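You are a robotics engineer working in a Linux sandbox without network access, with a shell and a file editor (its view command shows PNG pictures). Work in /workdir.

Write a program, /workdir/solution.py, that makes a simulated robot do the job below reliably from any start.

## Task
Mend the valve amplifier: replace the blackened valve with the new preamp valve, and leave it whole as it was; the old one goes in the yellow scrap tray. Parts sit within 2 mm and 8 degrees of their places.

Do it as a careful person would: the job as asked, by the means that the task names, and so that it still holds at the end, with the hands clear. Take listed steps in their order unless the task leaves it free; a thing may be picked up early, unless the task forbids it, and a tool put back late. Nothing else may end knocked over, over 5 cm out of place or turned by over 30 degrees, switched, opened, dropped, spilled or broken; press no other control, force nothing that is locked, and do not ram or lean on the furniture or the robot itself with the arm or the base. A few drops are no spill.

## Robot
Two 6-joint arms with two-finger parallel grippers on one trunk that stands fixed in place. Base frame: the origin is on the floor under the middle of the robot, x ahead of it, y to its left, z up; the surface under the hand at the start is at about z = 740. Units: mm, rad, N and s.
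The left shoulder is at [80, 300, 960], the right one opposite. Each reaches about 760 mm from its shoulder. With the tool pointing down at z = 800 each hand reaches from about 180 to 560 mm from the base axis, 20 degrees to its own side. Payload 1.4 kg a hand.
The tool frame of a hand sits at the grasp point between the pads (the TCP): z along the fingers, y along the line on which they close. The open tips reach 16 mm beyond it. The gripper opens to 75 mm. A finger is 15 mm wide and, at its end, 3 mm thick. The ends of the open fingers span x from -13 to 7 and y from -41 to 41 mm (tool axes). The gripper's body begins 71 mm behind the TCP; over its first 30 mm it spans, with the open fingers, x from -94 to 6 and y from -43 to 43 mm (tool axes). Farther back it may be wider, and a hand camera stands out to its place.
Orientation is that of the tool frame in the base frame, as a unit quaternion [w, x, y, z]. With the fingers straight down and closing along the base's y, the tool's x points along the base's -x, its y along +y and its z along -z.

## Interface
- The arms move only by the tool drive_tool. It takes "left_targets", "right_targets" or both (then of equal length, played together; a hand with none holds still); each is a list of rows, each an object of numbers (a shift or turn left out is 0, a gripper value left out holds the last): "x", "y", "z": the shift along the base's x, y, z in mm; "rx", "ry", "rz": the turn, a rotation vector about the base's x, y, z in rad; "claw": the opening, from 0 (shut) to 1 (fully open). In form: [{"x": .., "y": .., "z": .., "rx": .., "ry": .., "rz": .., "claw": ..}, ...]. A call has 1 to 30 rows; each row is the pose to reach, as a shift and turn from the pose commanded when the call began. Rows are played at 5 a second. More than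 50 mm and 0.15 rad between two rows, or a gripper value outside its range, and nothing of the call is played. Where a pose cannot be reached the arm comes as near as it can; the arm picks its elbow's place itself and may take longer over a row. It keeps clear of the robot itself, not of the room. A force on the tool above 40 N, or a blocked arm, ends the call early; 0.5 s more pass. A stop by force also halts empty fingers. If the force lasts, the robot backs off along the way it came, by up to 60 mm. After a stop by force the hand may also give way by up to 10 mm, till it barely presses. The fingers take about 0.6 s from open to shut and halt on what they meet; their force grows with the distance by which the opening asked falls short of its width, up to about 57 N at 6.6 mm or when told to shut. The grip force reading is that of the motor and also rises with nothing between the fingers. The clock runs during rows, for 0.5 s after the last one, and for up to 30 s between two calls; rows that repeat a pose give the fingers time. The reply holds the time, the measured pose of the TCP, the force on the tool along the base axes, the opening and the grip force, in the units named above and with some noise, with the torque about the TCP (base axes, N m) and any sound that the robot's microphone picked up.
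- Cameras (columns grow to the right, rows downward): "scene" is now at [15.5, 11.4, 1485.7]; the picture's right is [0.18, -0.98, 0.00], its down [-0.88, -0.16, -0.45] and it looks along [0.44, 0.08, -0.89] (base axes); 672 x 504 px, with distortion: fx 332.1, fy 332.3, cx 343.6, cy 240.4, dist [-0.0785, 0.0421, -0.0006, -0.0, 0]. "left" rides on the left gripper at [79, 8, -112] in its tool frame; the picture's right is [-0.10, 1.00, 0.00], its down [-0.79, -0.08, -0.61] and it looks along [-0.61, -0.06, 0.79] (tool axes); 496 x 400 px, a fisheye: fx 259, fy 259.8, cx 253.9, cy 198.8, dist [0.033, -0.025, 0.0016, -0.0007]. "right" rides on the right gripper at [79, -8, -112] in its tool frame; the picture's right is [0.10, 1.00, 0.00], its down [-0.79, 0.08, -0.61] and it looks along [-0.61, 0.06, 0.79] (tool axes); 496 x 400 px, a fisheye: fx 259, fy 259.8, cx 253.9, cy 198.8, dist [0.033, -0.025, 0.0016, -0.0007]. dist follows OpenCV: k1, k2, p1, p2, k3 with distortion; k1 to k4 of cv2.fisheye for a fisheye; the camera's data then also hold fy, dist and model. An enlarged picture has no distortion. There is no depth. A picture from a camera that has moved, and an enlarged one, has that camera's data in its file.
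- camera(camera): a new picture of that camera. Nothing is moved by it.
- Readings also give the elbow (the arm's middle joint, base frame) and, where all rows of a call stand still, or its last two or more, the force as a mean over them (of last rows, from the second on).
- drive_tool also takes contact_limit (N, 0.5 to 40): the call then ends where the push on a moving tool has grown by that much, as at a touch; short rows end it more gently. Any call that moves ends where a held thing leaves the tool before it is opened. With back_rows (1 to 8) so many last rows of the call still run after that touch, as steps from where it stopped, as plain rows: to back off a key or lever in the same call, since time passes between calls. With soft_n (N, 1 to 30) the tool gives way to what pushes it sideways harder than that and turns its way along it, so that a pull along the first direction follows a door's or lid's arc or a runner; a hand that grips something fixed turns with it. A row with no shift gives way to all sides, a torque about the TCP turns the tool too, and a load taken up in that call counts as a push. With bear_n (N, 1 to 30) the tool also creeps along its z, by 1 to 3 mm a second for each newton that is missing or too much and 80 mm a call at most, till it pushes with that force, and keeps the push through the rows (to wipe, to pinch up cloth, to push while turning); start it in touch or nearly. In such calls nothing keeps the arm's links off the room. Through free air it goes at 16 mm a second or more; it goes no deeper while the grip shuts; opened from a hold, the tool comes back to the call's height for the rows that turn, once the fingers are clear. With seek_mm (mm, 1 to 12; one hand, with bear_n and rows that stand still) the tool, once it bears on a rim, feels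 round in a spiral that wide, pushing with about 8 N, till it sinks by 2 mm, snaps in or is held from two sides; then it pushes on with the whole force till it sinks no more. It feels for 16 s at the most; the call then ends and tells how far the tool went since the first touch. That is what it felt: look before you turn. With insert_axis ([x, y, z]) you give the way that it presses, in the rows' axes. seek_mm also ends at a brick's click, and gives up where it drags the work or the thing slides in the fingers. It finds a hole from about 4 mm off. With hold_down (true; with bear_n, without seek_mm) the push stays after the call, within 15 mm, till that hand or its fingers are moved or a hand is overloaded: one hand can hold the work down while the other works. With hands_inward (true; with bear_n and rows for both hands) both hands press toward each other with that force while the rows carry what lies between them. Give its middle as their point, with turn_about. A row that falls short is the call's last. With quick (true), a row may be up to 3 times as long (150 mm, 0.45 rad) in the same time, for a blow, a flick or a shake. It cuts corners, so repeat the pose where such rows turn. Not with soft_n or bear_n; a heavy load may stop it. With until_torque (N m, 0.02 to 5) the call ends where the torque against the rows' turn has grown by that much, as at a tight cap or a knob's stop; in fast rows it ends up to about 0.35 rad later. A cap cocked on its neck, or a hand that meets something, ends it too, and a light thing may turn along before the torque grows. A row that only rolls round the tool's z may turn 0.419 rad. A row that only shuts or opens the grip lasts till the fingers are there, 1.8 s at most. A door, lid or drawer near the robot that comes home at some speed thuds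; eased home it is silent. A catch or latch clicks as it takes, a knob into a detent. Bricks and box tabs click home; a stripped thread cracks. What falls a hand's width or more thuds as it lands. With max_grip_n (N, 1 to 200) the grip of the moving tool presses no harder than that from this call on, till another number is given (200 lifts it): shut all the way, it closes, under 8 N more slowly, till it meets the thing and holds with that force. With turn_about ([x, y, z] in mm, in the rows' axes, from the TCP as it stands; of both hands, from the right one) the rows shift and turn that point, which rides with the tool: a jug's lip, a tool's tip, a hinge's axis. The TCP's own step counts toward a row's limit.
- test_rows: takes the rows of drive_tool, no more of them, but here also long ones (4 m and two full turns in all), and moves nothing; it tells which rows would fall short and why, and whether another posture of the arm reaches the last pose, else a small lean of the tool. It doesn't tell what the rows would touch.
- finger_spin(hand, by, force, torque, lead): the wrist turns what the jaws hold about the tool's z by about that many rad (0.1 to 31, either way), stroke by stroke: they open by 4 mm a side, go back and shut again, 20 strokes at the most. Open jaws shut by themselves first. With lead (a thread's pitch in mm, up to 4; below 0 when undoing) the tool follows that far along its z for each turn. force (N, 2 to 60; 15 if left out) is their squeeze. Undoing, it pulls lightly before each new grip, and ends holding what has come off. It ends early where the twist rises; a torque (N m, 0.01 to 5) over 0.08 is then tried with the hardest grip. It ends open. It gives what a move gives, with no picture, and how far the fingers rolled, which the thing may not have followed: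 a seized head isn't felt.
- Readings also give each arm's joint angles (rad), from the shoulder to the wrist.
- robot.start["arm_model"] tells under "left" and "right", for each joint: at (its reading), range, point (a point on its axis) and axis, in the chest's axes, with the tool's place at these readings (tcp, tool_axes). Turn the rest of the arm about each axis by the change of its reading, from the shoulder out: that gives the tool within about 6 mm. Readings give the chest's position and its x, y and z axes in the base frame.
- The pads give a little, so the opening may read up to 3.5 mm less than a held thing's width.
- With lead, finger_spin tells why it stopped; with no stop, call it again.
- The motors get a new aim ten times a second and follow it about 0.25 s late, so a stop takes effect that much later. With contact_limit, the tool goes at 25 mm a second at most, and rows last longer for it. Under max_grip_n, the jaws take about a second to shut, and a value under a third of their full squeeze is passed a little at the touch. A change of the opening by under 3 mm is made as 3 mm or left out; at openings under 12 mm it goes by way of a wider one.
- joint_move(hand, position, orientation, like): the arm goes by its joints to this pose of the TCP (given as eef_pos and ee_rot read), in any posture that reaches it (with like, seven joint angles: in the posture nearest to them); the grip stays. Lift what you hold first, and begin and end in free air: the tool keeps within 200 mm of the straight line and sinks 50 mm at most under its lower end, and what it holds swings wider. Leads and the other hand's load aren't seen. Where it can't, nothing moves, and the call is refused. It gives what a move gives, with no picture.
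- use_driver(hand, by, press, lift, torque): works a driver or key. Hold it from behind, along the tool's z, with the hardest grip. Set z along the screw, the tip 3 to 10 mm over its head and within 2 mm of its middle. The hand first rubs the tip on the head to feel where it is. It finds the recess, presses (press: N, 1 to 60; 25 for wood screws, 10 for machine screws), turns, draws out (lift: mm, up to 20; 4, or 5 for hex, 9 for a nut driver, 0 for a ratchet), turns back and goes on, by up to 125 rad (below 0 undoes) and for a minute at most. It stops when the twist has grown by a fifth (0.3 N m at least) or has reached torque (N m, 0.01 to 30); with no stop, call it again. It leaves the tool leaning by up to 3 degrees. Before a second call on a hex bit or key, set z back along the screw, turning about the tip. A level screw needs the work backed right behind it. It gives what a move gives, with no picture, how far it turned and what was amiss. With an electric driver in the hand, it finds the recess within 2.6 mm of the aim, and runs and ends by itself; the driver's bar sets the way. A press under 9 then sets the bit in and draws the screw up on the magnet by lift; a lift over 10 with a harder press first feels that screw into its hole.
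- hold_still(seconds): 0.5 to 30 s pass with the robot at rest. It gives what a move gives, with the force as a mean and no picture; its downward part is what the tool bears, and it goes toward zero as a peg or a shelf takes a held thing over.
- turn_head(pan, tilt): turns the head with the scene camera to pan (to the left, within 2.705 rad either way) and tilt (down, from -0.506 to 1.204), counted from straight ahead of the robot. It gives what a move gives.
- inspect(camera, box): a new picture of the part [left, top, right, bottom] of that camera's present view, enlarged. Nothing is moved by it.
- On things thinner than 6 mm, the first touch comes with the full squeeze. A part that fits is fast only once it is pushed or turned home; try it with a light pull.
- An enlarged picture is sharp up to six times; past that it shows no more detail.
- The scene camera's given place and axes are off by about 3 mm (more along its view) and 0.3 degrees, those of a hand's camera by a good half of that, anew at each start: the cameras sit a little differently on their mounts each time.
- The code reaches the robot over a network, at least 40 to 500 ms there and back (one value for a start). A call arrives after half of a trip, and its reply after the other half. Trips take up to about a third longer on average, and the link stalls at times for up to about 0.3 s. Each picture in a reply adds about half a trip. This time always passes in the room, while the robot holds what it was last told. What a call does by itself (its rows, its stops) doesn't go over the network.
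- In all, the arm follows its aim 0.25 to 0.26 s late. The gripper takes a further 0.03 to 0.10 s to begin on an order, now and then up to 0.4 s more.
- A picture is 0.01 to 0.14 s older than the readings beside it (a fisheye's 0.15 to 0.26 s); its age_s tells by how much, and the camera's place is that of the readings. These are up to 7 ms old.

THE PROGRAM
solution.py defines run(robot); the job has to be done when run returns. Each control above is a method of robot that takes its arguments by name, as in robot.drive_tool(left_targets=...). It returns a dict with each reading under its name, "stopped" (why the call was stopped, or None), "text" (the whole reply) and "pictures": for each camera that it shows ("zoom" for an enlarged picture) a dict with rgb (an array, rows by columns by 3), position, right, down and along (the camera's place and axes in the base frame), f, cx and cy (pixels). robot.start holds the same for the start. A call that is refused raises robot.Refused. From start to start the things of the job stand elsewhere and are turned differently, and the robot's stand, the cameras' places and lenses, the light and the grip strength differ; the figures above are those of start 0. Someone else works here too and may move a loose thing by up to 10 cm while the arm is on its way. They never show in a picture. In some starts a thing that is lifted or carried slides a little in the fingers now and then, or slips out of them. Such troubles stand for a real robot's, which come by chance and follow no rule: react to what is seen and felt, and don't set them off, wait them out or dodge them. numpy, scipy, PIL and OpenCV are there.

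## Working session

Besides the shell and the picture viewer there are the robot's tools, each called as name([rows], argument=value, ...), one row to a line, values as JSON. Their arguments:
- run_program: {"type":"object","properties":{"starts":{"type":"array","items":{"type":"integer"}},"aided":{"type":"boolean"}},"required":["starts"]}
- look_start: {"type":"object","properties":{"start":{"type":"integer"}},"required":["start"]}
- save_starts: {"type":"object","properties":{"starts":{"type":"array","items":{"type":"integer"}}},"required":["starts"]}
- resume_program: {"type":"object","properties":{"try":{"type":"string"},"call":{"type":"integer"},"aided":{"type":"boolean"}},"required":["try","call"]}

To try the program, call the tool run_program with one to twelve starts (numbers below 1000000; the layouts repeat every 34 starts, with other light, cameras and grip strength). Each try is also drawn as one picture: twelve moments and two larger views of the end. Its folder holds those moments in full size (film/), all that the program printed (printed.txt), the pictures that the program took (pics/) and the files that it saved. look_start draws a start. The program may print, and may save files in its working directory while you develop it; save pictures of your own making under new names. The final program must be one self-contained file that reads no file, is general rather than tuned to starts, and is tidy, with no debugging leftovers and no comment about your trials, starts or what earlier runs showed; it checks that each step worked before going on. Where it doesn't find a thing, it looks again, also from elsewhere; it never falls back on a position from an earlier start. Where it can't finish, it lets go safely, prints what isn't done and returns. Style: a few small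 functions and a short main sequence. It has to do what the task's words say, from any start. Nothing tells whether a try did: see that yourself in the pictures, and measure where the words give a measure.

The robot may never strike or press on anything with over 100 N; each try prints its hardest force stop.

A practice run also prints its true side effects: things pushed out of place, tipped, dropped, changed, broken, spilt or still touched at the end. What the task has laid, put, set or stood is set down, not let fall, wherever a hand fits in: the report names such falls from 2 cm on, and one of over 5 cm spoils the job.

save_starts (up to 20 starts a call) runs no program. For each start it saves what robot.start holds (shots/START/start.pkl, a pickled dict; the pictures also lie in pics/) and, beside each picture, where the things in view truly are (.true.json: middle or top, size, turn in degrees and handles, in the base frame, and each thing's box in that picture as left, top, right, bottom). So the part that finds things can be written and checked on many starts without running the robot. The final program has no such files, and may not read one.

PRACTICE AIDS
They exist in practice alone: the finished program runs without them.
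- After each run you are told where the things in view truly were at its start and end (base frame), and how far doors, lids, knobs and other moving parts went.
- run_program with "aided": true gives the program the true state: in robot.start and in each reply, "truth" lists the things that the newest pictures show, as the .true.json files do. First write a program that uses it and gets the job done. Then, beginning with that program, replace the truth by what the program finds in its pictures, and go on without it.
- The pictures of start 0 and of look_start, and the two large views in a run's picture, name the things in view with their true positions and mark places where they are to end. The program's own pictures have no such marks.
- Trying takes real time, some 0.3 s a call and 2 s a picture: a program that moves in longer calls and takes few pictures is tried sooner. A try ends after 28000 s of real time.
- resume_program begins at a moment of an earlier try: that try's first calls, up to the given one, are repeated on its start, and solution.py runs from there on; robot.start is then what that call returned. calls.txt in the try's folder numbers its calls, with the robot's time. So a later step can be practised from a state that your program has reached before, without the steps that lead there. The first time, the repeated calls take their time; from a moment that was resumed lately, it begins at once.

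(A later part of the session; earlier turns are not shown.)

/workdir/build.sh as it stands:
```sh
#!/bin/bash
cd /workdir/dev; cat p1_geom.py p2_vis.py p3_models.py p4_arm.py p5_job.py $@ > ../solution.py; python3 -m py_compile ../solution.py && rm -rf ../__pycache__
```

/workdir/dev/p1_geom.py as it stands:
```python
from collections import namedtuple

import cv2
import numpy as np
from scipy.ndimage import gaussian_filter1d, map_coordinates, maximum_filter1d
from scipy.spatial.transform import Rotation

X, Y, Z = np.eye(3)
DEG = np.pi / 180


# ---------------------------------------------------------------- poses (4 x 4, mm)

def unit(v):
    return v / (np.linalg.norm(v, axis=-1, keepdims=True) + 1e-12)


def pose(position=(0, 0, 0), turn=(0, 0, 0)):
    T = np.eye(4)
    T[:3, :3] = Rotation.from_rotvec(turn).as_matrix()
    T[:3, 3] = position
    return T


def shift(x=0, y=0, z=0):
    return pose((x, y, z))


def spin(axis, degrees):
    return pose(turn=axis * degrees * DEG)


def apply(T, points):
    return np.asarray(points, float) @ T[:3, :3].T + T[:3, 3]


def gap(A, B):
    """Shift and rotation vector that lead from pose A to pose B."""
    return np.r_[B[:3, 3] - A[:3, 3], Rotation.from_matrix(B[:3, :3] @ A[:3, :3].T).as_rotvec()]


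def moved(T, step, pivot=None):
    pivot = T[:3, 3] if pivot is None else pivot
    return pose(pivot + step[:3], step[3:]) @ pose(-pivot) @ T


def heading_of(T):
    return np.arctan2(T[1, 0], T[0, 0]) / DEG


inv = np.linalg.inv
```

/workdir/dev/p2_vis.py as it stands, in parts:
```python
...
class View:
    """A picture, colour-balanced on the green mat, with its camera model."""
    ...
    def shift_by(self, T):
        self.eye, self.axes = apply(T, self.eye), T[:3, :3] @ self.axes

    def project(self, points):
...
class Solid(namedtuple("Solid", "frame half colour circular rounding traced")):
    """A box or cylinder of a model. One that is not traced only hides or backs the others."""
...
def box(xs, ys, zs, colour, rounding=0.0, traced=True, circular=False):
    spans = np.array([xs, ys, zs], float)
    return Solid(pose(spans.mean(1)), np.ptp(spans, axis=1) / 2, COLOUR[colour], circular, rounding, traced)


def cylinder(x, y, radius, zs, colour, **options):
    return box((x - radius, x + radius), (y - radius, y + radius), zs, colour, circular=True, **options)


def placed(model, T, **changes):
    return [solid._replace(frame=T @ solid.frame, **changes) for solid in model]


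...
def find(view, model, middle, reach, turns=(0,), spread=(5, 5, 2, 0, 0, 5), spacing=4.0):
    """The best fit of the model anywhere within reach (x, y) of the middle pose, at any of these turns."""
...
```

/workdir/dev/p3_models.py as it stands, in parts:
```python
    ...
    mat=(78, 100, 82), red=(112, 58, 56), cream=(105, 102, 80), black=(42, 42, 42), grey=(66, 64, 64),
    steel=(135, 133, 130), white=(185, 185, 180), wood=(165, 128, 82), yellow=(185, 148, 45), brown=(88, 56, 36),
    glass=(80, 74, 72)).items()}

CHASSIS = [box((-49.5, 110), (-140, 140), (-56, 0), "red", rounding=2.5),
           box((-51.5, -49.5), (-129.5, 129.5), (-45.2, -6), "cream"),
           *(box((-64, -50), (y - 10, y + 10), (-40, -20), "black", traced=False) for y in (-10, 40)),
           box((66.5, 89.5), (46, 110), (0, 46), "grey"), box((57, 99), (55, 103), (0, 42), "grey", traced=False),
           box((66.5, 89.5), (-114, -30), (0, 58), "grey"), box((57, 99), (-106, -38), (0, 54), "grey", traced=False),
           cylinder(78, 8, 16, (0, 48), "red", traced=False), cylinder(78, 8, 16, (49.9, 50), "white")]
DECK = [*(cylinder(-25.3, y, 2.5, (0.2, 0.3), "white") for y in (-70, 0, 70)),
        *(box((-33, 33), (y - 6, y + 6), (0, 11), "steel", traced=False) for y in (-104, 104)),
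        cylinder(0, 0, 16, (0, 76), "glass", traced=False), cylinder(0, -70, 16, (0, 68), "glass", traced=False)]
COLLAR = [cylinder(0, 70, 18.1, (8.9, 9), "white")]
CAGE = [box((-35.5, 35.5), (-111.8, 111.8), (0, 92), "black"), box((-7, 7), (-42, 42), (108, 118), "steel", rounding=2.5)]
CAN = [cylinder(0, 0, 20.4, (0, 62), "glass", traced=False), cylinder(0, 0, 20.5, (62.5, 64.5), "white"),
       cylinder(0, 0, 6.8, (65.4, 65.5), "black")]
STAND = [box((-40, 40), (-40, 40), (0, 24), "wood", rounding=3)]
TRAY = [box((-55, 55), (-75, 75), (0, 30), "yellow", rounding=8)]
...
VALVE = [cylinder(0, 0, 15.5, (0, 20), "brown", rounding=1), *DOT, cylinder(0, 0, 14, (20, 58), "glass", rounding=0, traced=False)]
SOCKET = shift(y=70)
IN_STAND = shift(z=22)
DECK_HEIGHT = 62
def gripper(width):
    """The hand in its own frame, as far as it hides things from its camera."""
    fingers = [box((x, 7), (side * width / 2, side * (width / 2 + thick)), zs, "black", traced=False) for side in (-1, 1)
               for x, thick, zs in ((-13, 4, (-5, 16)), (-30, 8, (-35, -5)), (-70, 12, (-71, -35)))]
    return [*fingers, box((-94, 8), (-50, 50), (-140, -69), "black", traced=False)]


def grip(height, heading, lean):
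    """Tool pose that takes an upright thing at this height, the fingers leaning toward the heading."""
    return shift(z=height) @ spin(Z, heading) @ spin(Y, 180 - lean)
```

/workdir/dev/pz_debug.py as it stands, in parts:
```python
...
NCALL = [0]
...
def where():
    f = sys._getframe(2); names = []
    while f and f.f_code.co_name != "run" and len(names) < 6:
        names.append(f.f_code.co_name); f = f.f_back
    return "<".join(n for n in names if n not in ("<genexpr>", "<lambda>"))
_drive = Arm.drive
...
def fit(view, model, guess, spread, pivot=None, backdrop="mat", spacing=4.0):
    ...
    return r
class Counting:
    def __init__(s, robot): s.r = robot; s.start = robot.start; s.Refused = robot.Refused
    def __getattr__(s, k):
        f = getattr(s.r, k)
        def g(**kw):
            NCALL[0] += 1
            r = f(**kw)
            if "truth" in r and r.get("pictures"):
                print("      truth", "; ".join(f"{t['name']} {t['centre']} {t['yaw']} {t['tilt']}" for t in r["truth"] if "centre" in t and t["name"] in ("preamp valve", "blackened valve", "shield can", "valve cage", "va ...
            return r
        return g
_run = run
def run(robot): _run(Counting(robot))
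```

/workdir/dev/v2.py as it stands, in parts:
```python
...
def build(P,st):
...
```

```bash
cd /workdir && cp -r dev dev_007 && python3 - <<'E'
s=open('dev/p3_models.py').read()
s=s.replace('brown=(88, 56, 36),\n    glass=(80, 74, 72)).items()}','brown=(62, 34, 18),\n    glass=(80, 74, 72), soot=(52, 47, 43), mica=(110, 108, 102)).items()}')
a=s.index('DOT = ');b=s.index('SOCKET = ')
s=s[:a]+'''VALVE = [cylinder(0, 0, 15.7, (0, 19.5), "brown"), cylinder(0, 0, 14, (19.5, 19.6), "soot", traced=False),
         *placed([cylinder(0, 0, 2.55, (15.7, 15.8), "white")], shift(z=10.5) @ spin(Y, -90)),
         *(cylinder(0, 0, 13, (z - 0.1, z), "mica") for z in (25.9, 42.9)),
         box((-6, 6), (-8, 8), (25.9, 42.7), "soot", traced=False), cylinder(0, 0, 13.5, (49, 55), "black", traced=False)]
SOOTY_VALVE = [cylinder(0, 0, 15, (0, 57), "soot", traced=False)]
'''+s[b:]
open('dev/p3_models.py','w').write(s)
E
cat > dev/p4_arm.py <<'E'


# ---------------------------------------------------------------- the arms

class Trouble(Exception):
    """A step did not work."""


class Arm:
    """One arm. Its readings are off by some mm and degrees; `error` is that offset, as last seen by its camera."""

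    def __init__(self, robot, side):
        self.robot, self.side = robot, side
        self.error, self.doubt = np.zeros(6), np.array([7, 7, 7, 3, 3, 3.0])
        self.gain = View(robot.start["pictures"][side]).gain
        self.part = self.held = self.wide = None
        self.snapped = False
        self.note(robot.start)

    def note(self, reply):
        turn = Rotation.from_quat(np.roll(reply[self.side + "_ee_rot"], -1)).as_rotvec()
        self.read = pose(reply[self.side + "_eef_pos"], turn)
        self.force, self.width = np.array(reply[self.side + "_force"]), reply[self.side + "_grip_width"]
        self.snapped |= "snap" in reply["text"]
        self.reply = reply
        return reply

    @property
    def tool(self):
        return moved(self.read, self.error)

    def drive(self, step, count=1, rest=1, opening=None, **options):
        """Shift and turn the commanded pose by this step in so many rows, then stand still for some more."""
        shares = np.minimum(np.arange(1, count + rest + 1) / count, 1)
        rows = [dict(zip(("x", "y", "z", "rx", "ry", "rz"), map(float, share * step))) for share in shares]
        if opening is not None:
            rows = [dict(row, claw=min(1.0, opening / 75)) for row in rows]
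        self.note(self.robot.drive_tool(**{self.side + "_targets": rows}, **options))

    def move(self, target, pace=25, opening=None):
        """Straight to the target, by about `pace` mm a row."""
        step = gap(self.read, moved(target, -self.error))
        count = max(1, np.linalg.norm(step[:3]) / pace, np.linalg.norm(step[3:]) / 0.09)
        self.drive(step, int(min(28, np.ceil(count))), opening=opening)
        self.doubt = np.minimum(self.doubt + np.linalg.norm(step[:3]) / 300 * np.array([4, 4, 4, 1, 1, 1]), [7, 7, 7, 3, 3, 3])

    def settle(self, target, within, pace=10):
        """Move, then work off what friction and sag leave of the way."""
        for _ in range(7):
            miss = gap(self.tool, target)
            if np.linalg.norm(miss[:3]) < within and np.linalg.norm(miss[3:]) < within * DEG:
                break
            self.move(target, pace)

    def travel(self, target, height, opening=None):
        """Up to a safe height, across, and down to the target."""
        over = lambda T: shift(z=max(0, height - T[2, 3])) @ T
        if self.tool[2, 3] < height - 10:
            self.move(over(self.tool), 15)
        self.move(over(target), opening=opening)
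        if target[2, 3] < height - 1:
            self.settle(over(target), 6)
            self.move(target, 15)

    def set_opening(self, opening, **options):
        self.drive(np.zeros(6), 3, opening=opening, **options)

    def look(self, at=None, size=0):
        """A picture of the hand camera, placed by the known error; enlarged about a point if one is given."""
        if at is None:
            view = self.wide = View(self.note(self.robot.camera(camera=self.side))["pictures"][self.side], self.gain)
        else:
            view = enlarged(self.robot, self.side, self.wide, at, size)
        view.shift_by(self.tool @ inv(self.read))
        return view

    def in_the_way(self, T):
        """The hand and its load as solids in the frame T."""
        load = placed(self.part.model, self.held, traced=False) if self.part else []
        return placed(gripper(self.width) + load, inv(T) @ self.tool)

    def anchor(self, view, model, known):
        """Learn the error from a thing whose true pose is known."""
        found = fit(view, model + self.in_the_way(known), known, self.doubt, self.tool[:3, 3])
        if found.count < 70 or found.share < 0.5:
            return False
        view.shift_by(known @ inv(found.pose))
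        self.error = gap(self.read, known @ inv(found.pose) @ self.tool)
        self.doubt = np.array([3, 3, 3, 1, 1, 1.0])
        return True


def enlarged(robot, camera, wide, at, size):
    """A new, enlarged picture of the region of this size (mm) about a point; `wide` is the camera's whole view."""
    half = 0.5 * size * wide.f[0] / np.linalg.norm(at - wide.eye) * wide.size / wide.size[0]
    middle = np.clip(wide.project(at), half, wide.size - half)
    reply = robot.inspect(camera=camera, box=[int(v) for v in (*(middle - half), *(middle + half))])
    return View(reply["pictures"]["zoom"], wide.gain)
E
cat > dev/p5_job.py <<'E'


# ---------------------------------------------------------------- the job

Part = namedtuple("Part", "name model grip width opening squeeze")
CAGE_PART = Part("cage", CAGE, grip(114, -90, 45), 14, 50, 200)
CAN_PART = Part("shield can", CAN, grip(48, -5, 22), 41, 60, 30)
OLD_VALVE = Part("blackened valve", SOOTY_VALVE, grip(45, 18, 55), 28, 44, 30)
NEW_VALVE = Part("new valve", VALVE, grip(41, -10, 22), 28, 56, 35)


class Bench:
    """What is known of the things on the table."""

    def __init__(self, robot):
        self.robot, self.left, self.right = robot, Arm(robot, "left"), Arm(robot, "right")
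        self.amp, self.on_amp, self.wide = None, CAGE, None

    def scene(self):
        self.wide = View(self.robot.camera(camera="scene")["pictures"]["scene"])
        return self.wide

    def close_up(self, at, size):
        return enlarged(self.robot, "scene", self.wide, at, size)

    def on_table(self, x, y):
        return self.amp @ shift(x, y, -DECK_HEIGHT)

    def level(self, height):
        return self.amp[2, 3] + height

    def hand_view(self, arm):
        view = arm.look()
        arm.anchor(view, CHASSIS + self.on_amp, self.amp)
        return view


def park(arm, height=950):
    side = 1 if arm.side == "left" else -1
    arm.travel(shift(270, side * 420) @ grip(950, 0, 22), height)


def find_amplifier(bench):
    park(bench.left), park(bench.right)
    eye = bench.robot.start["pictures"]["scene"]["position"]
    bench.robot.turn_head(pan=0.05, tilt=float(np.arctan2(eye[2] - 780, 430 - eye[0])))
    found = find(bench.scene(), CHASSIS + CAGE, shift(430, 30, 802), (170, 250), range(-30, 31, 6))
    view = bench.close_up(apply(found.pose, (20, 0, 20)), 380)
    bench.amp = fit(view, CHASSIS + CAGE, found.pose, (3, 3, 3, 0, 0, 1)).pose


def see(bench, arm, model, T, spread):
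    view = bench.hand_view(arm)
    return fit(view, model + arm.in_the_way(T), T, spread).pose if spread else T


def take(bench, arm, part, T, height, spread=None, holder=()):
    model = part.model + list(holder)
    arm.travel(shift(z=60) @ T @ part.grip, height, part.opening)
    for above, within in ((25, 3), (0, 1.5)):
        T = see(bench, arm, model, T, spread)
        arm.settle(shift(z=above) @ T @ part.grip, within)
    arm.set_opening(0, max_grip_n=part.squeeze)
    T = see(bench, arm, model, T, spread)
    arm.part, arm.held = part, inv(arm.tool) @ T


def lift(arm, rise):
    start = arm.tool
    for z in (8, 16, 30, rise):
        arm.move(shift(z=z) @ start, 4 if z <= 30 else 10)


def height_over(arm, goal):
    return (arm.tool @ arm.held)[2, 3] - goal[2, 3]


def lower(arm, goal):
    """Let the held part down toward its goal pose in short steps until it bears."""
    free = []
    while height_over(arm, goal) > -8 and len(free) < 30:
        step = 0.4 * gap(arm.tool, goal @ inv(arm.held))
        step[2] = -3.5
        arm.drive(step, 2)
        free.append(arm.force[2])
        if len(free) > 2 and free[-1] > max(free[:2]) + 5:
            break


def press(arm):
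    arm.snapped = False
    for _ in range(10):
        if arm.snapped or arm.force[2] > 34:
            break
        arm.drive(np.r_[0, 0, -2.5, 0, 0, 0], 2, rest=2)
    return arm.snapped


def let_go(arm, rise=70):
    if arm.force[2] > 6:
        arm.drive(np.r_[0, 0, arm.force[2] / 2.5, 0, 0, 0], 3)
    opening, arm.part = arm.part.opening, None
    arm.set_opening(opening)
    arm.move(shift(z=rise) @ arm.tool, 10)


def set_down(bench, arm, spot):
    arm.move(shift(z=45) @ spot @ inv(arm.held), 15)
    arm.settle(shift(z=16) @ spot @ inv(arm.held), 4)
    lower(arm, spot)
    let_go(arm)


def cage_off(bench):
    left = bench.left
    left.travel(shift(y=120, z=90) @ bench.amp @ CAGE_PART.grip, bench.level(170))
    bench.hand_view(left)
    take(bench, left, CAGE_PART, bench.amp, bench.level(160))
    lift(left, 100)
    bench.on_amp = DECK + placed(CAN, SOCKET)
    left.move(bench.amp @ shift(-135, -60, 100) @ inv(left.held), 15)
    bench.cage = bench.on_table(-135, -170)
    set_down(bench, left, bench.cage)


def can_off(bench):
    left = bench.left
    take(bench, left, CAN_PART, bench.amp @ SOCKET, bench.level(130))
    lift(left, 75)
    bench.on_amp = DECK + placed(SOOTY_VALVE, SOCKET)
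    bench.can = bench.on_table(-115, 110) @ spin(Z, -70)
    left.travel(shift(z=100) @ bench.can @ inv(left.held), bench.level(120))
    bench.hand_view(left)
    set_down(bench, left, bench.can)
    park(left)


def scrap_old_valve(bench):
    right = bench.right
    take(bench, right, OLD_VALVE, bench.amp @ SOCKET, bench.level(140))
    lift(right, 100)
    bench.on_amp = DECK + COLLAR
    tray = find(bench.scene(), TRAY, bench.on_table(60, -270), (180, 180), range(-90, 90, 10)).pose
    right.move(shift(*tray[:3, 3]) @ grip(200, 10, 25))
    right.move(shift(*tray[:3, 3]) @ grip(110, 10, 15))
    tray = see(bench, right, TRAY, tray, (8, 8, 4, 1, 1, 3))
    T = shift(*tray[:3, 3]) @ spin(Z, 10)
    right.settle(T @ grip(62, 0, 15), 4)
    right.set_opening(0, max_grip_n=8)
    for x, z in ((0, 52), (8, 44), (15, 35), (19, 27)):
        right.move(T @ shift(x) @ grip(z, 0, 15), 4)
    right.look()
    let_go(right, 100)
    park(right)


def fit_new_valve(bench):
    left = bench.left
    stand = find(bench.scene(), STAND, bench.on_table(50, 260), (180, 180), range(-45, 45, 10)).pose
    take(bench, left, NEW_VALVE, stand @ IN_STAND, bench.level(125), (5, 5, 3, 1, 1, 3), placed(STAND, inv(IN_STAND)))
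    lift(left, 50)
    goal = bench.amp @ SOCKET
    left.travel(shift(z=35) @ goal @ inv(left.held), bench.level(100))
    for _ in range(5):
        for above in (26, 22):
            bench.hand_view(left)
            left.settle(shift(z=above) @ goal @ inv(left.held), 1.5)
            if above == 26:
                T = left.tool @ left.held
                view = left.look(apply(T, (0, 0, 25)), 100)
                left.held = inv(left.tool) @ fit(view, VALVE, T, (2, 2, 2, 2, 2, 4), apply(T, (0, 0, 30)), "red", 1.5).pose
        lower(left, goal)
        print("height", height_over(left, goal))
        if height_over(left, goal) < 5 and press(left):
            break
        left.move(shift(z=30) @ goal @ inv(left.held), 5)
    bench.on_amp = DECK + placed(VALVE, SOCKET, traced=False)
    let_go(left)
    park(left)


def can_on(bench):
    left = bench.left
    bench.close_up(bench.can[:3, 3], 200)
    can = find(bench.scene(), CAN, bench.can, (130, 130), spread=(5, 5, 0, 0, 0, 0)).pose
    take(bench, left, CAN_PART, can, bench.level(125), (5, 5, 2, 0, 0, 0))
    lift(left, 50)
    goal = bench.amp @ SOCKET
    left.travel(shift(z=75) @ goal @ inv(left.held), bench.level(125))
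    for _ in range(3):
        for above in (70, 68):
            view = bench.hand_view(left)
            T = left.tool @ left.held
            left.held = inv(left.tool) @ fit(view, CAN + placed(gripper(left.width), inv(left.held)), T, (2, 2, 2, 1, 1, 0), left.tool[:3, 3], "red", 2).pose
            left.settle(shift(z=above) @ goal @ inv(left.held), 2)
        left.look(apply(left.tool @ left.held, (0, 0, 25)), 130)
        lower(left, goal)
        bench.hand_view(left)
        print("height", height_over(left, goal))
        if height_over(left, goal) < 5 and press(left):
            break
        left.move(shift(z=70) @ goal @ inv(left.held), 5)
    bench.on_amp = DECK + placed(CAN, SOCKET)
    let_go(left)
    park(left)


def cage_on(bench):
    left = bench.left
    cage = find(bench.scene(), CAGE, bench.cage, (130, 130), range(-40, 41, 8)).pose
    take(bench, left, CAGE_PART, cage, bench.level(160), (5, 5, 3, 1, 1, 2))
    lift(left, 60)
    left.move(bench.amp @ shift(-135, -60, 100) @ inv(left.held), 15)
    left.move(bench.amp @ shift(z=100) @ inv(left.held), 15)
    for above in (95, 40, 22):
        T = left.tool @ left.held
        view = bench.close_up(apply(T, (0, 0, 40)), 340)
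        left.held = inv(left.tool) @ fit(view, CAGE + placed(CHASSIS, inv(T) @ bench.amp, traced=False), T, (4, 4, 4, 1.5, 1.5, 1.5), left.tool[:3, 3]).pose
        left.settle(shift(z=above) @ bench.amp @ inv(left.held), 2)
    lower(left, bench.amp)
    print("height", height_over(left, bench.amp))
    let_go(left)
    park(left)
    view = bench.close_up(apply(bench.amp, (20, 0, 20)), 380)
    fit(view, CAGE + placed(CHASSIS, np.eye(4), traced=False), bench.amp, (3, 3, 3, 1, 1, 1))


STEPS = [find_amplifier, cage_off, can_off, scrap_old_valve, fit_new_valve, can_on, cage_on]


def run(robot):
    bench = Bench(robot)
    for step in STEPS:
        step(bench)
E
python3 - <<'E'
s=open('/workdir/dev/pz_debug.py').read()
s=s[:s.index('class Counting')]+'''class Counting:
    def __init__(s, robot): s.r = robot; s.start = robot.start; s.Refused = robot.Refused
    def __getattr__(s, k):
        f = getattr(s.r, k)
        def g(**kw):
            NCALL[0] += 1
            r = f(**kw)
            if "truth" in r and r.get("pictures"):
                now = {t['name']: f"{t['name'].split()[0]} {[int(v) for v in t['centre']]} {t['yaw']+90:.0f} {t['tilt']}" for t in r["truth"] if "centre" in t}
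                new = [v for n, v in now.items() if SEEN.get(n) != v]; SEEN.update(now)
                if new: print("      truth", "; ".join(new))
            if k != "drive_tool" and "heard" in r["text"]: print("      HEARD", [l for l in r["text"].split("\\n") if "heard" in l])
            return r
        return g
SEEN = {}
import base64, zlib, copy
def dump(bench):
    def strip(o):
        d = {k: v for k, v in o.__dict__.items() if k not in ("robot", "reply", "left", "right")}
        if d.get("wide") is not None:
            d["wide"] = copy.copy(d["wide"]); d["wide"].rgb = None
        return d
    def enc(v):
        if isinstance(v, Solid): return ("Solid", tuple(v))
        if isinstance(v, Part): return ("Part", v.name)
        if isinstance(v, View): return ("View", v.__dict__)
        if isinstance(v, list): return [enc(x) for x in v]
        if isinstance(v, dict): return {k: enc(x) for k, x in v.items()}
        return v
    return base64.b64encode(zlib.compress(pickle.dumps([enc(strip(o)) for o in (bench, bench.left, bench.right)]))).decode()
def undump(robot, text):
    def dec(v):
        if isinstance(v, tuple) and len(v) == 2 and isinstance(v[0], str):
            if v[0] == "Solid": return Solid(*v[1])
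            if v[0] == "Part": return next(p for p in globals().values() if isinstance(p, Part) and p.name == v[1])
            if v[0] == "View":
                w = View.__new__(View); w.__dict__.update(v[1]); return w
        if isinstance(v, list): return [dec(x) for x in v]
        if isinstance(v, dict): return {k: dec(x) for k, x in v.items()}
        return v
    objs = [Bench.__new__(Bench), Arm.__new__(Arm), Arm.__new__(Arm)]
    for o, d in zip(objs, pickle.loads(zlib.decompress(base64.b64decode(text)))):
        o.__dict__.update(dec(d)); o.robot = robot
    objs[0].left, objs[0].right = objs[1:]
    return objs[0]
RESUME = None
def logged(step):
    def f(bench):
        print("=====", step.__name__, "after call", NCALL[0])
        with open("states.txt", "a") as o: o.write(f"{step.__name__} {NCALL[0]} {dump(bench)}\\n")
        return step(bench)
    f.__name__ = step.__name__; f.__doc__ = step.__doc__
    return f
STEPS = [logged(s) for s in STEPS]
_run = run
def run(robot):
    global STEPS, Bench
    robot = Counting(robot)
    if RESUME:
        NCALL[0] = RESUME[1]
        bench = undump(robot, RESUME[2]); Bench = lambda robot: bench
        STEPS = STEPS[[s.__name__ for s in STEPS].index(RESUME[0]):]
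        if "EXPERIMENT" in globals(): return EXPERIMENT(bench)
    _run(robot)
'''
s=s.replace('"<".join(n for n in names if n not in ("<genexpr>", "<lambda>"))','"<".join(n for n in names if n not in ("<genexpr>", "<lambda>", "f", "attempt", "hand_view"))')
open('/workdir/dev/pz_debug.py','w').write(s)
E
cat > resume.sh <<'E'
#!/bin/bash
# resume.sh run step [extra parts]
cd /workdir; read n c s <<< "$(grep "^$2 " runs/$1/states.txt | head -n 1)"
echo "RESUME = ('$n', $c, '$s')" > dev/t_tmp.py; shift; shift; ./build.sh pz_debug.py t_tmp.py $@; echo call $c
E
chmod +x resume.sh; ./build.sh pz_debug.py
```

```text
(no output)
```

run_program(starts=[0], aided=true)

```text
start 0: the program crashed; ended at 22 s after 10 calls; force stops 0; side effects: none; picture: runs/011_start0/film.png
truly, at the start (base frame, mm): valve cage middle [427.0, 30.0, 861.0], turned -90.0 degrees; preamp valve middle [483.0, 269.0, 784.0], turned -90.0 degrees; power valve middle [427.0, 30.0, 833.0], turned -90.0 degrees; rectifier valve middle [427.0, -40.0, 829.0], turned -90.0 degrees; shield can middle [427.0, 100.0, 835.0], turned -90.0 degrees; yellow scrap tray top [492.0, -245.0, 744.0], turned -86.0 degrees; valve stand middle [483.0, 269.0, 752.0], turned -90.0 degrees; yellow scrap tray middle [492.0, -245.0, 755.0], turned -86.0 degrees; valve amplifier middle [450.0, 30.0, 800.0], turned -90.0 degrees; leaflet middle [729.0, 22.0, 873.0], turned -74.0 degrees
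truly, at the end (base frame, mm): valve cage middle [427.0, 30.0, 861.0], turned -90.0 degrees; preamp valve middle [483.0, 269.0, 784.0], turned -90.0 degrees; power valve middle [427.0, 30.0, 833.0], turned -90.0 degrees; rectifier valve middle [427.0, -40.0, 829.0], turned -90.0 degrees; shield can middle [427.0, 100.0, 835.0], turned -90.0 degrees; yellow scrap tray top [492.0, -245.0, 744.0], turned -86.0 degrees; valve amplifier middle [450.0, 30.0, 800.0], turned -90.0 degrees; valve stand middle [483.0, 269.0, 752.0], turned -90.0 degrees; yellow scrap tray middle [492.0, -245.0, 755.0], turned -86.0 degrees; leaflet middle [729.0, 22.0, 873.0], turned -74.0 degrees
nd_amplifier tool [ 401.3 -300.5  946.6] cmd [ 0.   0.  65.2  0.   0.   0. ] short [-1.3 -0.8  3.4  0.  -0.  -0.1] F [ 0.   0.7 -1.6] w 74.9 0.1
#4 9.6 r move<travel<park<find_amplifier tool [ 267.  -420.4  952.4] cmd [-131.3 -119.5    3.4    0.6  -21.7   -0.6] short [ 3.   0.4 -2.4  0.  -1.   1. ] F [ 2.3 -1.3  1.5] w 74.9 0.0
      truth valve [427, 30, 861] 0 0; preamp [483, 269, 784] 0 0; power [427, 30, 833] 0 0; rectifier [427, -40, 829] 0 0; shield [427, 100, 835] 0 0; valve [483, 269, 752] 0 0; yellow [492, -245, 755] 4 0
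   fit1 find<find_amplifier pose [431.7  30.6 802.7   0.    0.    0.1] d [-3.3  0.6  0.7  0.   0.   0.1] share 0.89 n 460
   fit2 find<find_amplifier pose [431.7  30.6 802.7   0.    0.    0.1] d [-3.3  0.6  0.7  0.   0.  -5.9] share 0.89 n 460
   fit3 find<find_amplifier pose [431.7  30.6 802.7   0.    0.    0.1] d [-3.3  0.6  0.7  0.   0.   6.1] share 0.89 n 460
   fit4 find_amplifier pose [430.7  29.8 802.6   0.    0.    0.1] d [-1.  -0.8 -0.1  0.   0.   0. ] share 0.90 n 531
===== cage_off after call 7
#8 16.2 l move<travel<cage_off tool [270.  420.8 972.8] cmd [ 0.  0. 22.  0.  0.  0.] short [-3.7 -2.1 -0.2 -0.5  0.9  0.4] F [-1.1 -1.9 -1.4] w 74.9 0.1
#9 21.0 l move<travel<cage_off tool [ 430.5  151.2 1007.5] cmd [ 160.7 -271.    33.8  -18.3  -17.8  -89.1] short [ 0.2 -1.4 -0.9 -0.3 -0.4 -0. ] F [-5.2  0.5 -1.7] w 74.9 0.1
      truth valve [450, 30, 800] 0 0; leaflet [729, 22, 873] 16 0
Traceback (most recent call last):
  File "solution.py", line 762, in run
    _run(robot)
    ~~~~^^^^^^^
  File "solution.py", line 663, in run
    step(bench)
    ~~~~^^^^^^^
  File "solution.py", line 749, in f
    return step(bench)
  File "solution.py", line 546, in cage_off
    bench.hand_view(left)
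    ~~~~~~~~~~~~~~~^^^^^^
  File "solution.py", line 462, in hand_view
    view = arm.look()
  File "solution.py", line 402, in look
    view = self.wide = View(self.note(self.robot.camera(camera=self.side))["pictures"][self.side], self.gain)
                            ~~~~~~~~~^^^^^^^^^^^^^^^^^^^^^^^^^^^^^^^^^^^^^
  File "solution.py", line 352, in note
    turn = Rotation.from_quat(np.roll(reply[self.side + "_ee_rot"], -1)).as_rotvec()
                                      ~~~~~^^^^^^^^^^^^^^^^^^^^^^^
KeyError: 'left_ee_rot'
```

```bash
cd /workdir && sed -i 's/View(self.note(self.robot.camera(camera=self.side))\["pictures"\]/View(self.robot.camera(camera=self.side)["pictures"]/' dev/p4_arm.py && python3 - <<'E'
s=open('/workdir/dev/pz_debug.py').read()
s=s.replace("t['name'].split()[0]","t['name'].replace('valve','').split()[0]")
open('/workdir/dev/pz_debug.py','w').write(s)
E
./build.sh pz_debug.py
```

```text
(no output)
```

run_program(starts=[0], aided=true)

```text
start 0: the program ran to its end; ended at 499 s after 286 calls; force stops 11, the hardest at 62 N; side effects: none; picture: runs/012_start0/film.png
truly, at the start (base frame, mm): valve cage middle [427.0, 30.0, 861.0], turned -90.0 degrees; preamp valve middle [483.0, 269.0, 784.0], turned -90.0 degrees; power valve middle [427.0, 30.0, 833.0], turned -90.0 degrees; rectifier valve middle [427.0, -40.0, 829.0], turned -90.0 degrees; shield can middle [427.0, 100.0, 835.0], turned -90.0 degrees; yellow scrap tray top [492.0, -245.0, 744.0], turned -86.0 degrees; valve stand middle [483.0, 269.0, 752.0], turned -90.0 degrees; yellow scrap tray middle [492.0, -245.0, 755.0], turned -86.0 degrees; valve amplifier middle [450.0, 30.0, 800.0], turned -90.0 degrees; leaflet middle [729.0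, 22.0, 873.0], turned -74.0 degrees
truly, at the end (base frame, mm): valve cage middle [428.0, 30.0, 861.0], turned -90.0 degrees; power valve middle [427.0, 30.0, 833.0], turned -90.0 degrees; rectifier valve middle [427.0, -40.0, 829.0], turned -90.0 degrees; shield can middle [427.0, 100.0, 836.0], turned -94.0 degrees; blackened valve middle [295.0, -102.0, 756.0], turned -87.0 degrees; yellow scrap tray top [492.0, -245.0, 744.0], turned -86.0 degrees; valve stand middle [483.0, 270.0, 752.0], turned -90.0 degrees; yellow scrap tray middle [492.0, -245.0, 755.0], turned -86.0 degrees
_on tool [431.   33.7 937.1] cmd [-0.4 -0.1 -3.5  0.   0.   0. ] short [ 0.3 -0.5  0.  -0.1  0.1  0.1] F [ 1.3  0.1 -2.2] w 13.7 57.0 stops so far: 11, the hardest at 62 N
#275 477.3 l lower<cage_on tool [430.6  32.5 934.2] cmd [-0.1 -0.3 -3.5 -0.   0.1  0.1] short [ 0.3  0.9 -0.6  0.2  0.2  0.1] F [-0.3  0.5 -1.6] w 13.7 57.4 stops so far: 11, the hardest at 62 N
#276 478.9 l lower<cage_on tool [431.2  32.8 930.1] cmd [ 0.1  0.2 -3.5  0.   0.1  0.1] short [-0.5 -0.1  0.6 -0.1 -0.1  0.1] F [-2.5  0.8 -3.4] w 13.7 56.4 stops so far: 11, the hardest at 62 N
#277 480.4 l lower<cage_on tool [430.9  32.8 927.9] cmd [-0.2  0.1 -3.5  0.   0.   0.1] short [ 0.1  0.1 -1.3  0.   0.2 -0. ] F [-0.5  0.3 -1.9] w 13.7 57.3 stops so far: 11, the hardest at 62 N
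#278 481.9 l lower<cage_on tool [430.5  32.9 924.3] cmd [-0.   0.1 -3.5  0.   0.1  0. ] short [ 0.4 -0.   0.1  0.  -0.1 -0. ] F [-0.4  0.7 -1.9] w 13.7 56.1 stops so far: 11, the hardest at 62 N
#279 483.5 l lower<cage_on tool [430.5  32.4 920.5] cmd [ 0.1  0.  -3.5  0.   0.   0. ] short [ 0.1  0.5  0.3  0.1 -0.1 -0. ] F [-1.4  1.5 -2.1] w 13.7 57.7 stops so far: 11, the hardest at 62 N
#280 485.1 l lower<cage_on tool [430.6  32.4 918.8] cmd [ 0.1  0.2 -3.5  0.  -0.  -0. ] short [ 0.   0.2 -1.8  0.  -0.  -0. ] F [-0.7  0.4  2. ] w 13.7 57.2 stops so far: 11, the hardest at 62 N
#281 486.6 l lower<cage_on tool [429.7  31.7 918. ] cmd [ 0.1  0.2 -3.5  0.  -0.  -0. ] short [ 1.   0.9 -2.7  0.6 -0.   0.2] F [ 1.9  3.  10. ] w 13.7 57.1 stops so far: 11, the hardest at 62 N
height -2.996988089714364
#282 488.3 l let_go<cage_on tool [429.9  31.2 919. ] cmd [0. 0. 4. 0. 0. 0.] short [-0.2  0.5  3.   0.   0.   0.1] F [-6.5  3.8 -1.8] w 13.7 56.9 stops so far: 11, the hardest at 62 N
#283 490.3 l set_opening<let_go<cage_on tool [433.6  29.5 921.1] cmd [0. 0. 0. 0. 0. 0.] short [-3.7  1.7 -2.1  0.5  0.8 -0.1] F [-4.   2.4  0.2] w 49.8 0.0 stops so far: 11, the hardest at 62 N
#284 492.8 l move<let_go<cage_on tool [437.2  28.2 988. ] cmd [ 0.  0. 70.  0.  0. -0.] short [-3.6  1.3  3.1  0.2  0.6 -0. ] F [-0.6  0.5 -1.8] w 49.8 0.1 stops so far: 11, the hardest at 62 N
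#285 497.7 l move<travel<park<cage_on tool [270.6 419.3 954.5] cmd [-167.2  391.8  -38.    12.8   24.    88.9] short [-0.6  0.7 -4.5  0.6 -0.1  0.1] F [-1.3 -2.1 -0.8] w 49.8 0.0 stops so far: 11, the hardest at 62 N
      truth cage [428, 30, 861] 0 0
   fit70 cage_on pose [431.8  29.8 802.    0.1  -0.4   0.1] d [ 1.1  0.  -0.6  0.1 -0.4  0. ] share 0.82 n 187
```

```bash
cd /workdir && cat > lg.sh <<'E'
#!/bin/bash
# lg.sh run from-step to-step : compact log
f=/workdir/runs/$(ls /workdir/runs | grep "^$1")/printed.txt
awk -v a="===== $2" -v b="===== $3" 'index($0,a)==1{p=1} (length(b)>6 && index($0,b)==1){p=0} p' $f | sed -E 's/ stops so far.*//; s/<(cage_off|can_off|scrap_old_valve|fit_new_valve|can_on|cage_on)//; s/^(#[0-9]+) [0-9.]+ /\1 /; s/\[ +/[/g; s/ +/ /g; s/(cmd \[[^ ]+ [^ ]+ [^ ]+) [^]]*\]/\1]/; s/(short \[[^ ]+ [^ ]+ [^ ]+) [^]]*\]/\1]/; s/ pose / /; s/ tool / /'
E
chmod +x lg.sh; ./lg.sh 012 can_off fit_new | cut -c1-330
```

```text
===== can_off after call 33
#34 l move<travel<take [431.2 98.1 936.7] cmd [132.5 243.3 7.9] short [-0.6 1.7 -4.1] F [-4.4 2.4 -1.4] w 59.7 0.2
#35 l move<travel<take [426.3 103.1 909.8] cmd [-0.6 1.7 -26.1] short [4.3 -3.3 0.8] F [-2.9 2.1 -0.9] w 59.7 0.2
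 truth cage [306, -135, 799] 0 0; blackened [427, 100, 824] 0 0
 fit9 anchor<see<take [432.7 26.7 801.7 -0.4 -0.9 0.4] d [2. -3. -0.9 -0.4 -0.9 0.3] share 0.94 n 344
#37 l move<settle<take [430.9 101.2 874.5] cmd [4.1 -5.7 -35.7] short [-0.3 -1.4 1.1] F [0.6 0.2 0.5] w 59.7 0.2
 fit10 anchor<see<take [429.1 27.7 803. -0.1 0.1 -0.1] d [-1.6 -2.1 0.5 -0.1 0.1 -0.2] share 0.87 n 315
#39 l move<settle<take [431.8 98.6 853. ] cmd [-1.5 -3.4 -23.6] short [-1.2 1.1 -2.5] F [-0.3 0.3 2.8] w 59.7 0.0
#40 l move<settle<take [430.7 100. 849.1] cmd [-1.2 1.1 -2.5] short [-0.1 -0.3 1.4] F [1.9 -0.5 1.3] w 59.7 0.1
#41 l set_opening<take [432.4 99.8 849.3] cmd [0. 0. 0.] short [-1.7 0.2 -0.2] F [-0.1 1.1 1.7] w 40.3 27.6 heard: pop
 truth shield [426, 100, 835] -2 0
 fit11 anchor<see<take [429.6 28.8 802.9 -0.1 0.2 0.1] d [-1.1 -0.9 0.4 -0.1 0.2 -0. ] share 0.80 n 309
#43 l move<lift [433.7 100.3 853.1] cmd [0. 0. 8.] short [-0.3 0.4 4.] F [0.7 -0.3 -3.5] w 40.3 27.8
#44 l move<lift [433.4 99.8 864.8] cmd [-0.3 0.4 12.] short [0. 0.9 0.3] F [0.1 1.2 -1.8] w 40.3 27.0
#45 l move<lift [433.6 100.8 879.7] cmd [0. 0.9 14.3] short [-0.2 -0.1 -0.6] F [0.2 -0.1 -2.7] w 40.3 27.0
#46 l move<lift [434. 101.5 924.3] cmd [-0.2 -0.1 44.4] short [-0.6 -0.8 -0.2] F [-0.2 -0.6 -2.7] w 40.3 26.9
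#47 l move<travel [317.5 136.9 925.5] cmd [-116.6 35.8 -1.8] short [-0.1 0.4 -3.] F [3.5 -2.4 0.1] w 40.3 27.6
#48 l move<travel [313.8 139. 887. ] cmd [-0.1 0.4 -38.4] short [3.6 -1.7 0.1] F [-0.6 0.3 1.7] w 40.3 27.2
 truth shield [309, 138, 874] -72 1
 fit12 anchor [431.6 32.5 800.8 0. 0.2 -0.1] d [0.8 2.8 -1.7 0. 0.2 -0.2] share 0.72 n 184
#50 l move<set_down [317.6 137.5 832.6] cmd [5.1 1.6 -56.3] short [-0.3 -0.2 -0.5] F [-0.2 0.4 1.2] w 40.3 27.3
#51 l move<settle<set_down [317.3 137.2 803. ] cmd [-0.3 -0.2 -29.5] short [-0. 0.1 0.1] F [-0.5 -0.6 1.8] w 40.3 27.2
#52 l lower<set_down [318.6 137.1 799.5] cmd [-0. 0. -3.5] short [-1.3 0.1 0.] F [-0.8 0.5 1.2] w 40.3 26.7
#53 l lower<set_down [317.1 137.1 795.1] cmd [-0.5 0.1 -3.5] short [1. 0.1 0.9] F [-1.5 0. 1. ] w 40.3 27.6
#54 l lower<set_down [317.8 136.6 792.7] cmd [0.1 0.1 -3.5] short [-0.6 0.6 -1.1] F [-0.6 -0.9 2.4] w 40.3 26.8
#55 l lower<set_down [317.1 135.9 788.8] cmd [-0.2 0.3 -3.5] short [0.5 1. 0.4] F [0. 0.8 1.6] w 40.3 27.1
#56 l lower<set_down [316.9 136. 786.1] cmd [0.1 0.5 -3.5] short [0.3 0.4 -0.8] F [-2.1 1.1 7.6] w 40.3 27.3
#57 l let_go<set_down [317.1 135.8 787. ] cmd [0. 0. 3.] short [-0.2 0.2 2.1] F [-0.3 -0.2 -0.2] w 40.3 27.4
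#58 l set_opening<let_go<set_down [318.9 135.6 787.8] cmd [0. 0. 0.] short [-1.8 0.2 -0.8] F [-1.3 0.2 -0.4] w 60.0 0.0
#59 l move<let_go<set_down [318.6 135.3 856.1] cmd [0. 0. 70.] short [0.3 0.3 1.7] F [0.5 0.3 -2.5] w 60.0 0.1
#60 l move<travel<park [320.4 134.7 949. ] cmd [0. 0. 93.9] short [-1.8 0.6 1.] F [-0.5 0.6 -2.4] w 60.0 0.2
#61 l move<travel<park [266.9 422.8 951.1] cmd [-50.4 285.3 1.] short [3.1 -2.8 -1.1] F [-0.8 -1.1 -2.4] w 60.0 0.1
===== scrap_old_valve after call 61
#62 r move<travel<take [429.7 99.3 941.8] cmd [163.6 520.2 -9.8] short [0.9 0.5 0.8] F [-2.1 -5.1 0.1] w 44.1 0.0
#63 r move<travel<take [431.2 100.4 909.6] cmd [0.9 0.5 -34.2] short [-0.6 -0.6 -2.] F [0.6 0.5 2.2] w 44.1 0.1
 truth shield [315, 140, 773] -71 0
 fit13 anchor<see<take [428.1 36.6 805.1 0.2 3.1 0. ] d [-2.6 6.8 2.6 0.2 3.1 -0.1] share 0.53 n 66
#65 r move<settle<take [431.6 98.9 872.7] cmd [-0.6 -0.6 -37.] short [-1. 0.9 -0.1] F [0.2 0. 1.7] w 44.1 0.0
 fit14 anchor<see<take [427.3 33.7 797.7 3.3 2. -1.5] d [-3.4 3.9 -4.9 3.3 2. -1.6] share 0.90 n 144
#67 r move<settle<take [432.1 97.9 848.4] cmd [-0. 0.5 -26.3] short [-1.5 1.8 -0.9] F [-0.5 0.5 2.1] w 44.1 0.1
#68 r move<settle<take [430.4 99.9 846.9] cmd [-1.5 1.8 -0.9] short [0.2 -0.2 0.6] F [0. 1. 2.] w 44.1 0.0
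#69 r set_opening<take [429.8 101.6 846.3] cmd [0. 0. 0.] short [0.6 -1.7 0.6] F [-4. -2. 1.5] w 27.7 27.8
 fit15 anchor<see<take [430.4 30.1 803.4 -0.2 -0.1 -0.2] d [-0.4 0.3 0.8 -0.2 -0.1 -0.3] share 0.71 n 130
#71 r move<lift [430.5 101.5 850. ] cmd [0. 0. 8.] short [-0.6 -0.4 3.8] F [0.6 -0.2 -2.8] w 27.7 28.2 heard: pop
#72 r move<lift [429. 101.1 861.4] cmd [-0.6 -0.4 11.8] short [0.9 0. 0.4] F [0.5 0.8 -3.1] w 27.7 28.6
#73 r move<lift [430.2 101.2 876.6] cmd [0.9 0. 14.4] short [-0.3 -0.1 -0.8] F [-0.2 -0.8 -3.1] w 27.7 27.9
#74 r move<lift [431. 102.4 946.1] cmd [-0.3 -0.1 69.2] short [-1.1 -1.3 -0.3] F [-0.2 -0.2 -2.6] w 27.7 28.1
 truth blackened [428, 101, 923] 0 1
 fit16 find [675.4 -354.9 741.1 0. 0. 2.9] d [4.2 0.3 0.5 0. 0. 22.8] share 0.28 n 33
 fit17 find [327.1 -94.2 740.7 0. 0. 0.3] d [0.9 -9. 0.1 0. 0. 0.2] share 0.34 n 40
 fit18 find [662.7 -343.7 739.4 0. 0. -22.2] d [-8.5 1.4 -1.2 0. 0. 7.7] share 0.05 n 6
#76 r move [329.9 -93.1 945.2] cmd [-103.8 -196.6 -5.4] short [-2.7 -1.1 -4.5] F [1.3 2.7 0.1] w 27.7 28.2
#77 r move [330.3 -94.5 853.4] cmd [-2.7 -1.1 -94.5] short [-3.1 0.3 -2.7] F [0.4 0.2 4.6] w 27.4 25.4
 truth cage [305, -135, 799] 0 0; blackened [318, -99, 871] 28 123
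 fit19 anchor<see [428.4 27. 797.5 -1.3 0.4 -0.7] d [-2.3 -2.8 -5.1 -1.3 0.4 -0.8] share 0.71 n 187
 fit20 see [329.4 -89.5 740.2 0.3 0.1 0.2] d [2.3 4.6 -0.5 0.3 0.1 -0.1] share 0.28 n 27
#79 r move<settle [336.4 -93.3 850.7] cmd [-4.5 4.8 -52.8] short [-7. 3.7 -48.5] F [-0.7 -1.2 7.2] w 27.4 29.0
#80 r move<settle [336.1 -92.9 850.8] cmd [-7. 3.7 -48.5] short [-6.7 3.3 -48.6] F [-0.7 -0.3 5.9] w 27.4 28.3
#81 r move<settle [335.4 -93.2 850.6] cmd [-6.7 3.3 -48.6] short [-6. 3.6 -48.4] F [-0.5 0.1 5.8] w 27.4 28.4
#82 r move<settle [334.8 -93.4 850.6] cmd [-6. 3.6 -48.4] short [-5.4 3.8 -48.4] F [0.6 -0.6 5. ] w 27.4 28.1
#83 r move<settle [334.7 -93.9 850.6] cmd [-5.4 3.8 -48.4] short [-5.3 4.3 -48.4] F [1.5 0.7 5. ] w 27.4 28.6
#84 r move<settle [334.4 -94.3 851. ] cmd [-5.3 4.3 -48.4] short [-5. 4.7 -48.8] F [0. 0. 5.6] w 27.4 28.2
#85 r move<settle [335. -94.9 850.5] cmd [-5. 4.7 -48.8] short [-5.6 5.3 -48.3] F [0.4 -1.1 5.3] w 27.4 28.2
#86 r set_opening [334. -95.5 851.9] cmd [0. 0. 0.] short [1. 0.6 -1.4] F [-1.4 -1. -0.4] w 27.7 7.9
#87 r move [332.8 -95.2 850.7] cmd [-4.6 5.9 -59.7] short [-3.4 5.6 -58.5] F [1.7 0.7 6. ] w 27.7 8.5
#88 r move [333.3 -95.5 850.8] cmd [4.5 7. -66.5] short [4. 7.3 -66.6] F [-0.1 -0.3 4.9] w 27.7 8.4
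#89 r move [333.7 -95.6 850.7] cmd [10.9 8.5 -75.6] short [10.5 8.6 -75.5] F [0.2 0.5 4.7] w 27.7 7.8
#90 r move [332.8 -96.3 850.7] cmd [14.4 9.3 -83.5] short [15.3 10. -83.5] F [0.2 0.4 5.6] w 27.7 8.3
 truth blackened [320, -99, 872] 34 135
#92 r set_opening<let_go [330.8 -99.3 851.9] cmd [0. 0. 0.] short [2. 3. -1.2] F [-2.3 -2.2 -0.1] w 43.7 0.0
#93 r move<let_go [329.7 -99.5 949.7] cmd [0. 0. 100.] short [1.1 0.2 2.2] F [1. 0. -1.2] w 43.7 0.0
#94 r move<travel<park [266.6 -417.3 952.2] cmd [-59.7 -320.5 0.3] short [3.4 -2.7 -2.2] F [-2.2 0.8 -1.2] w 43.7 0.1
```

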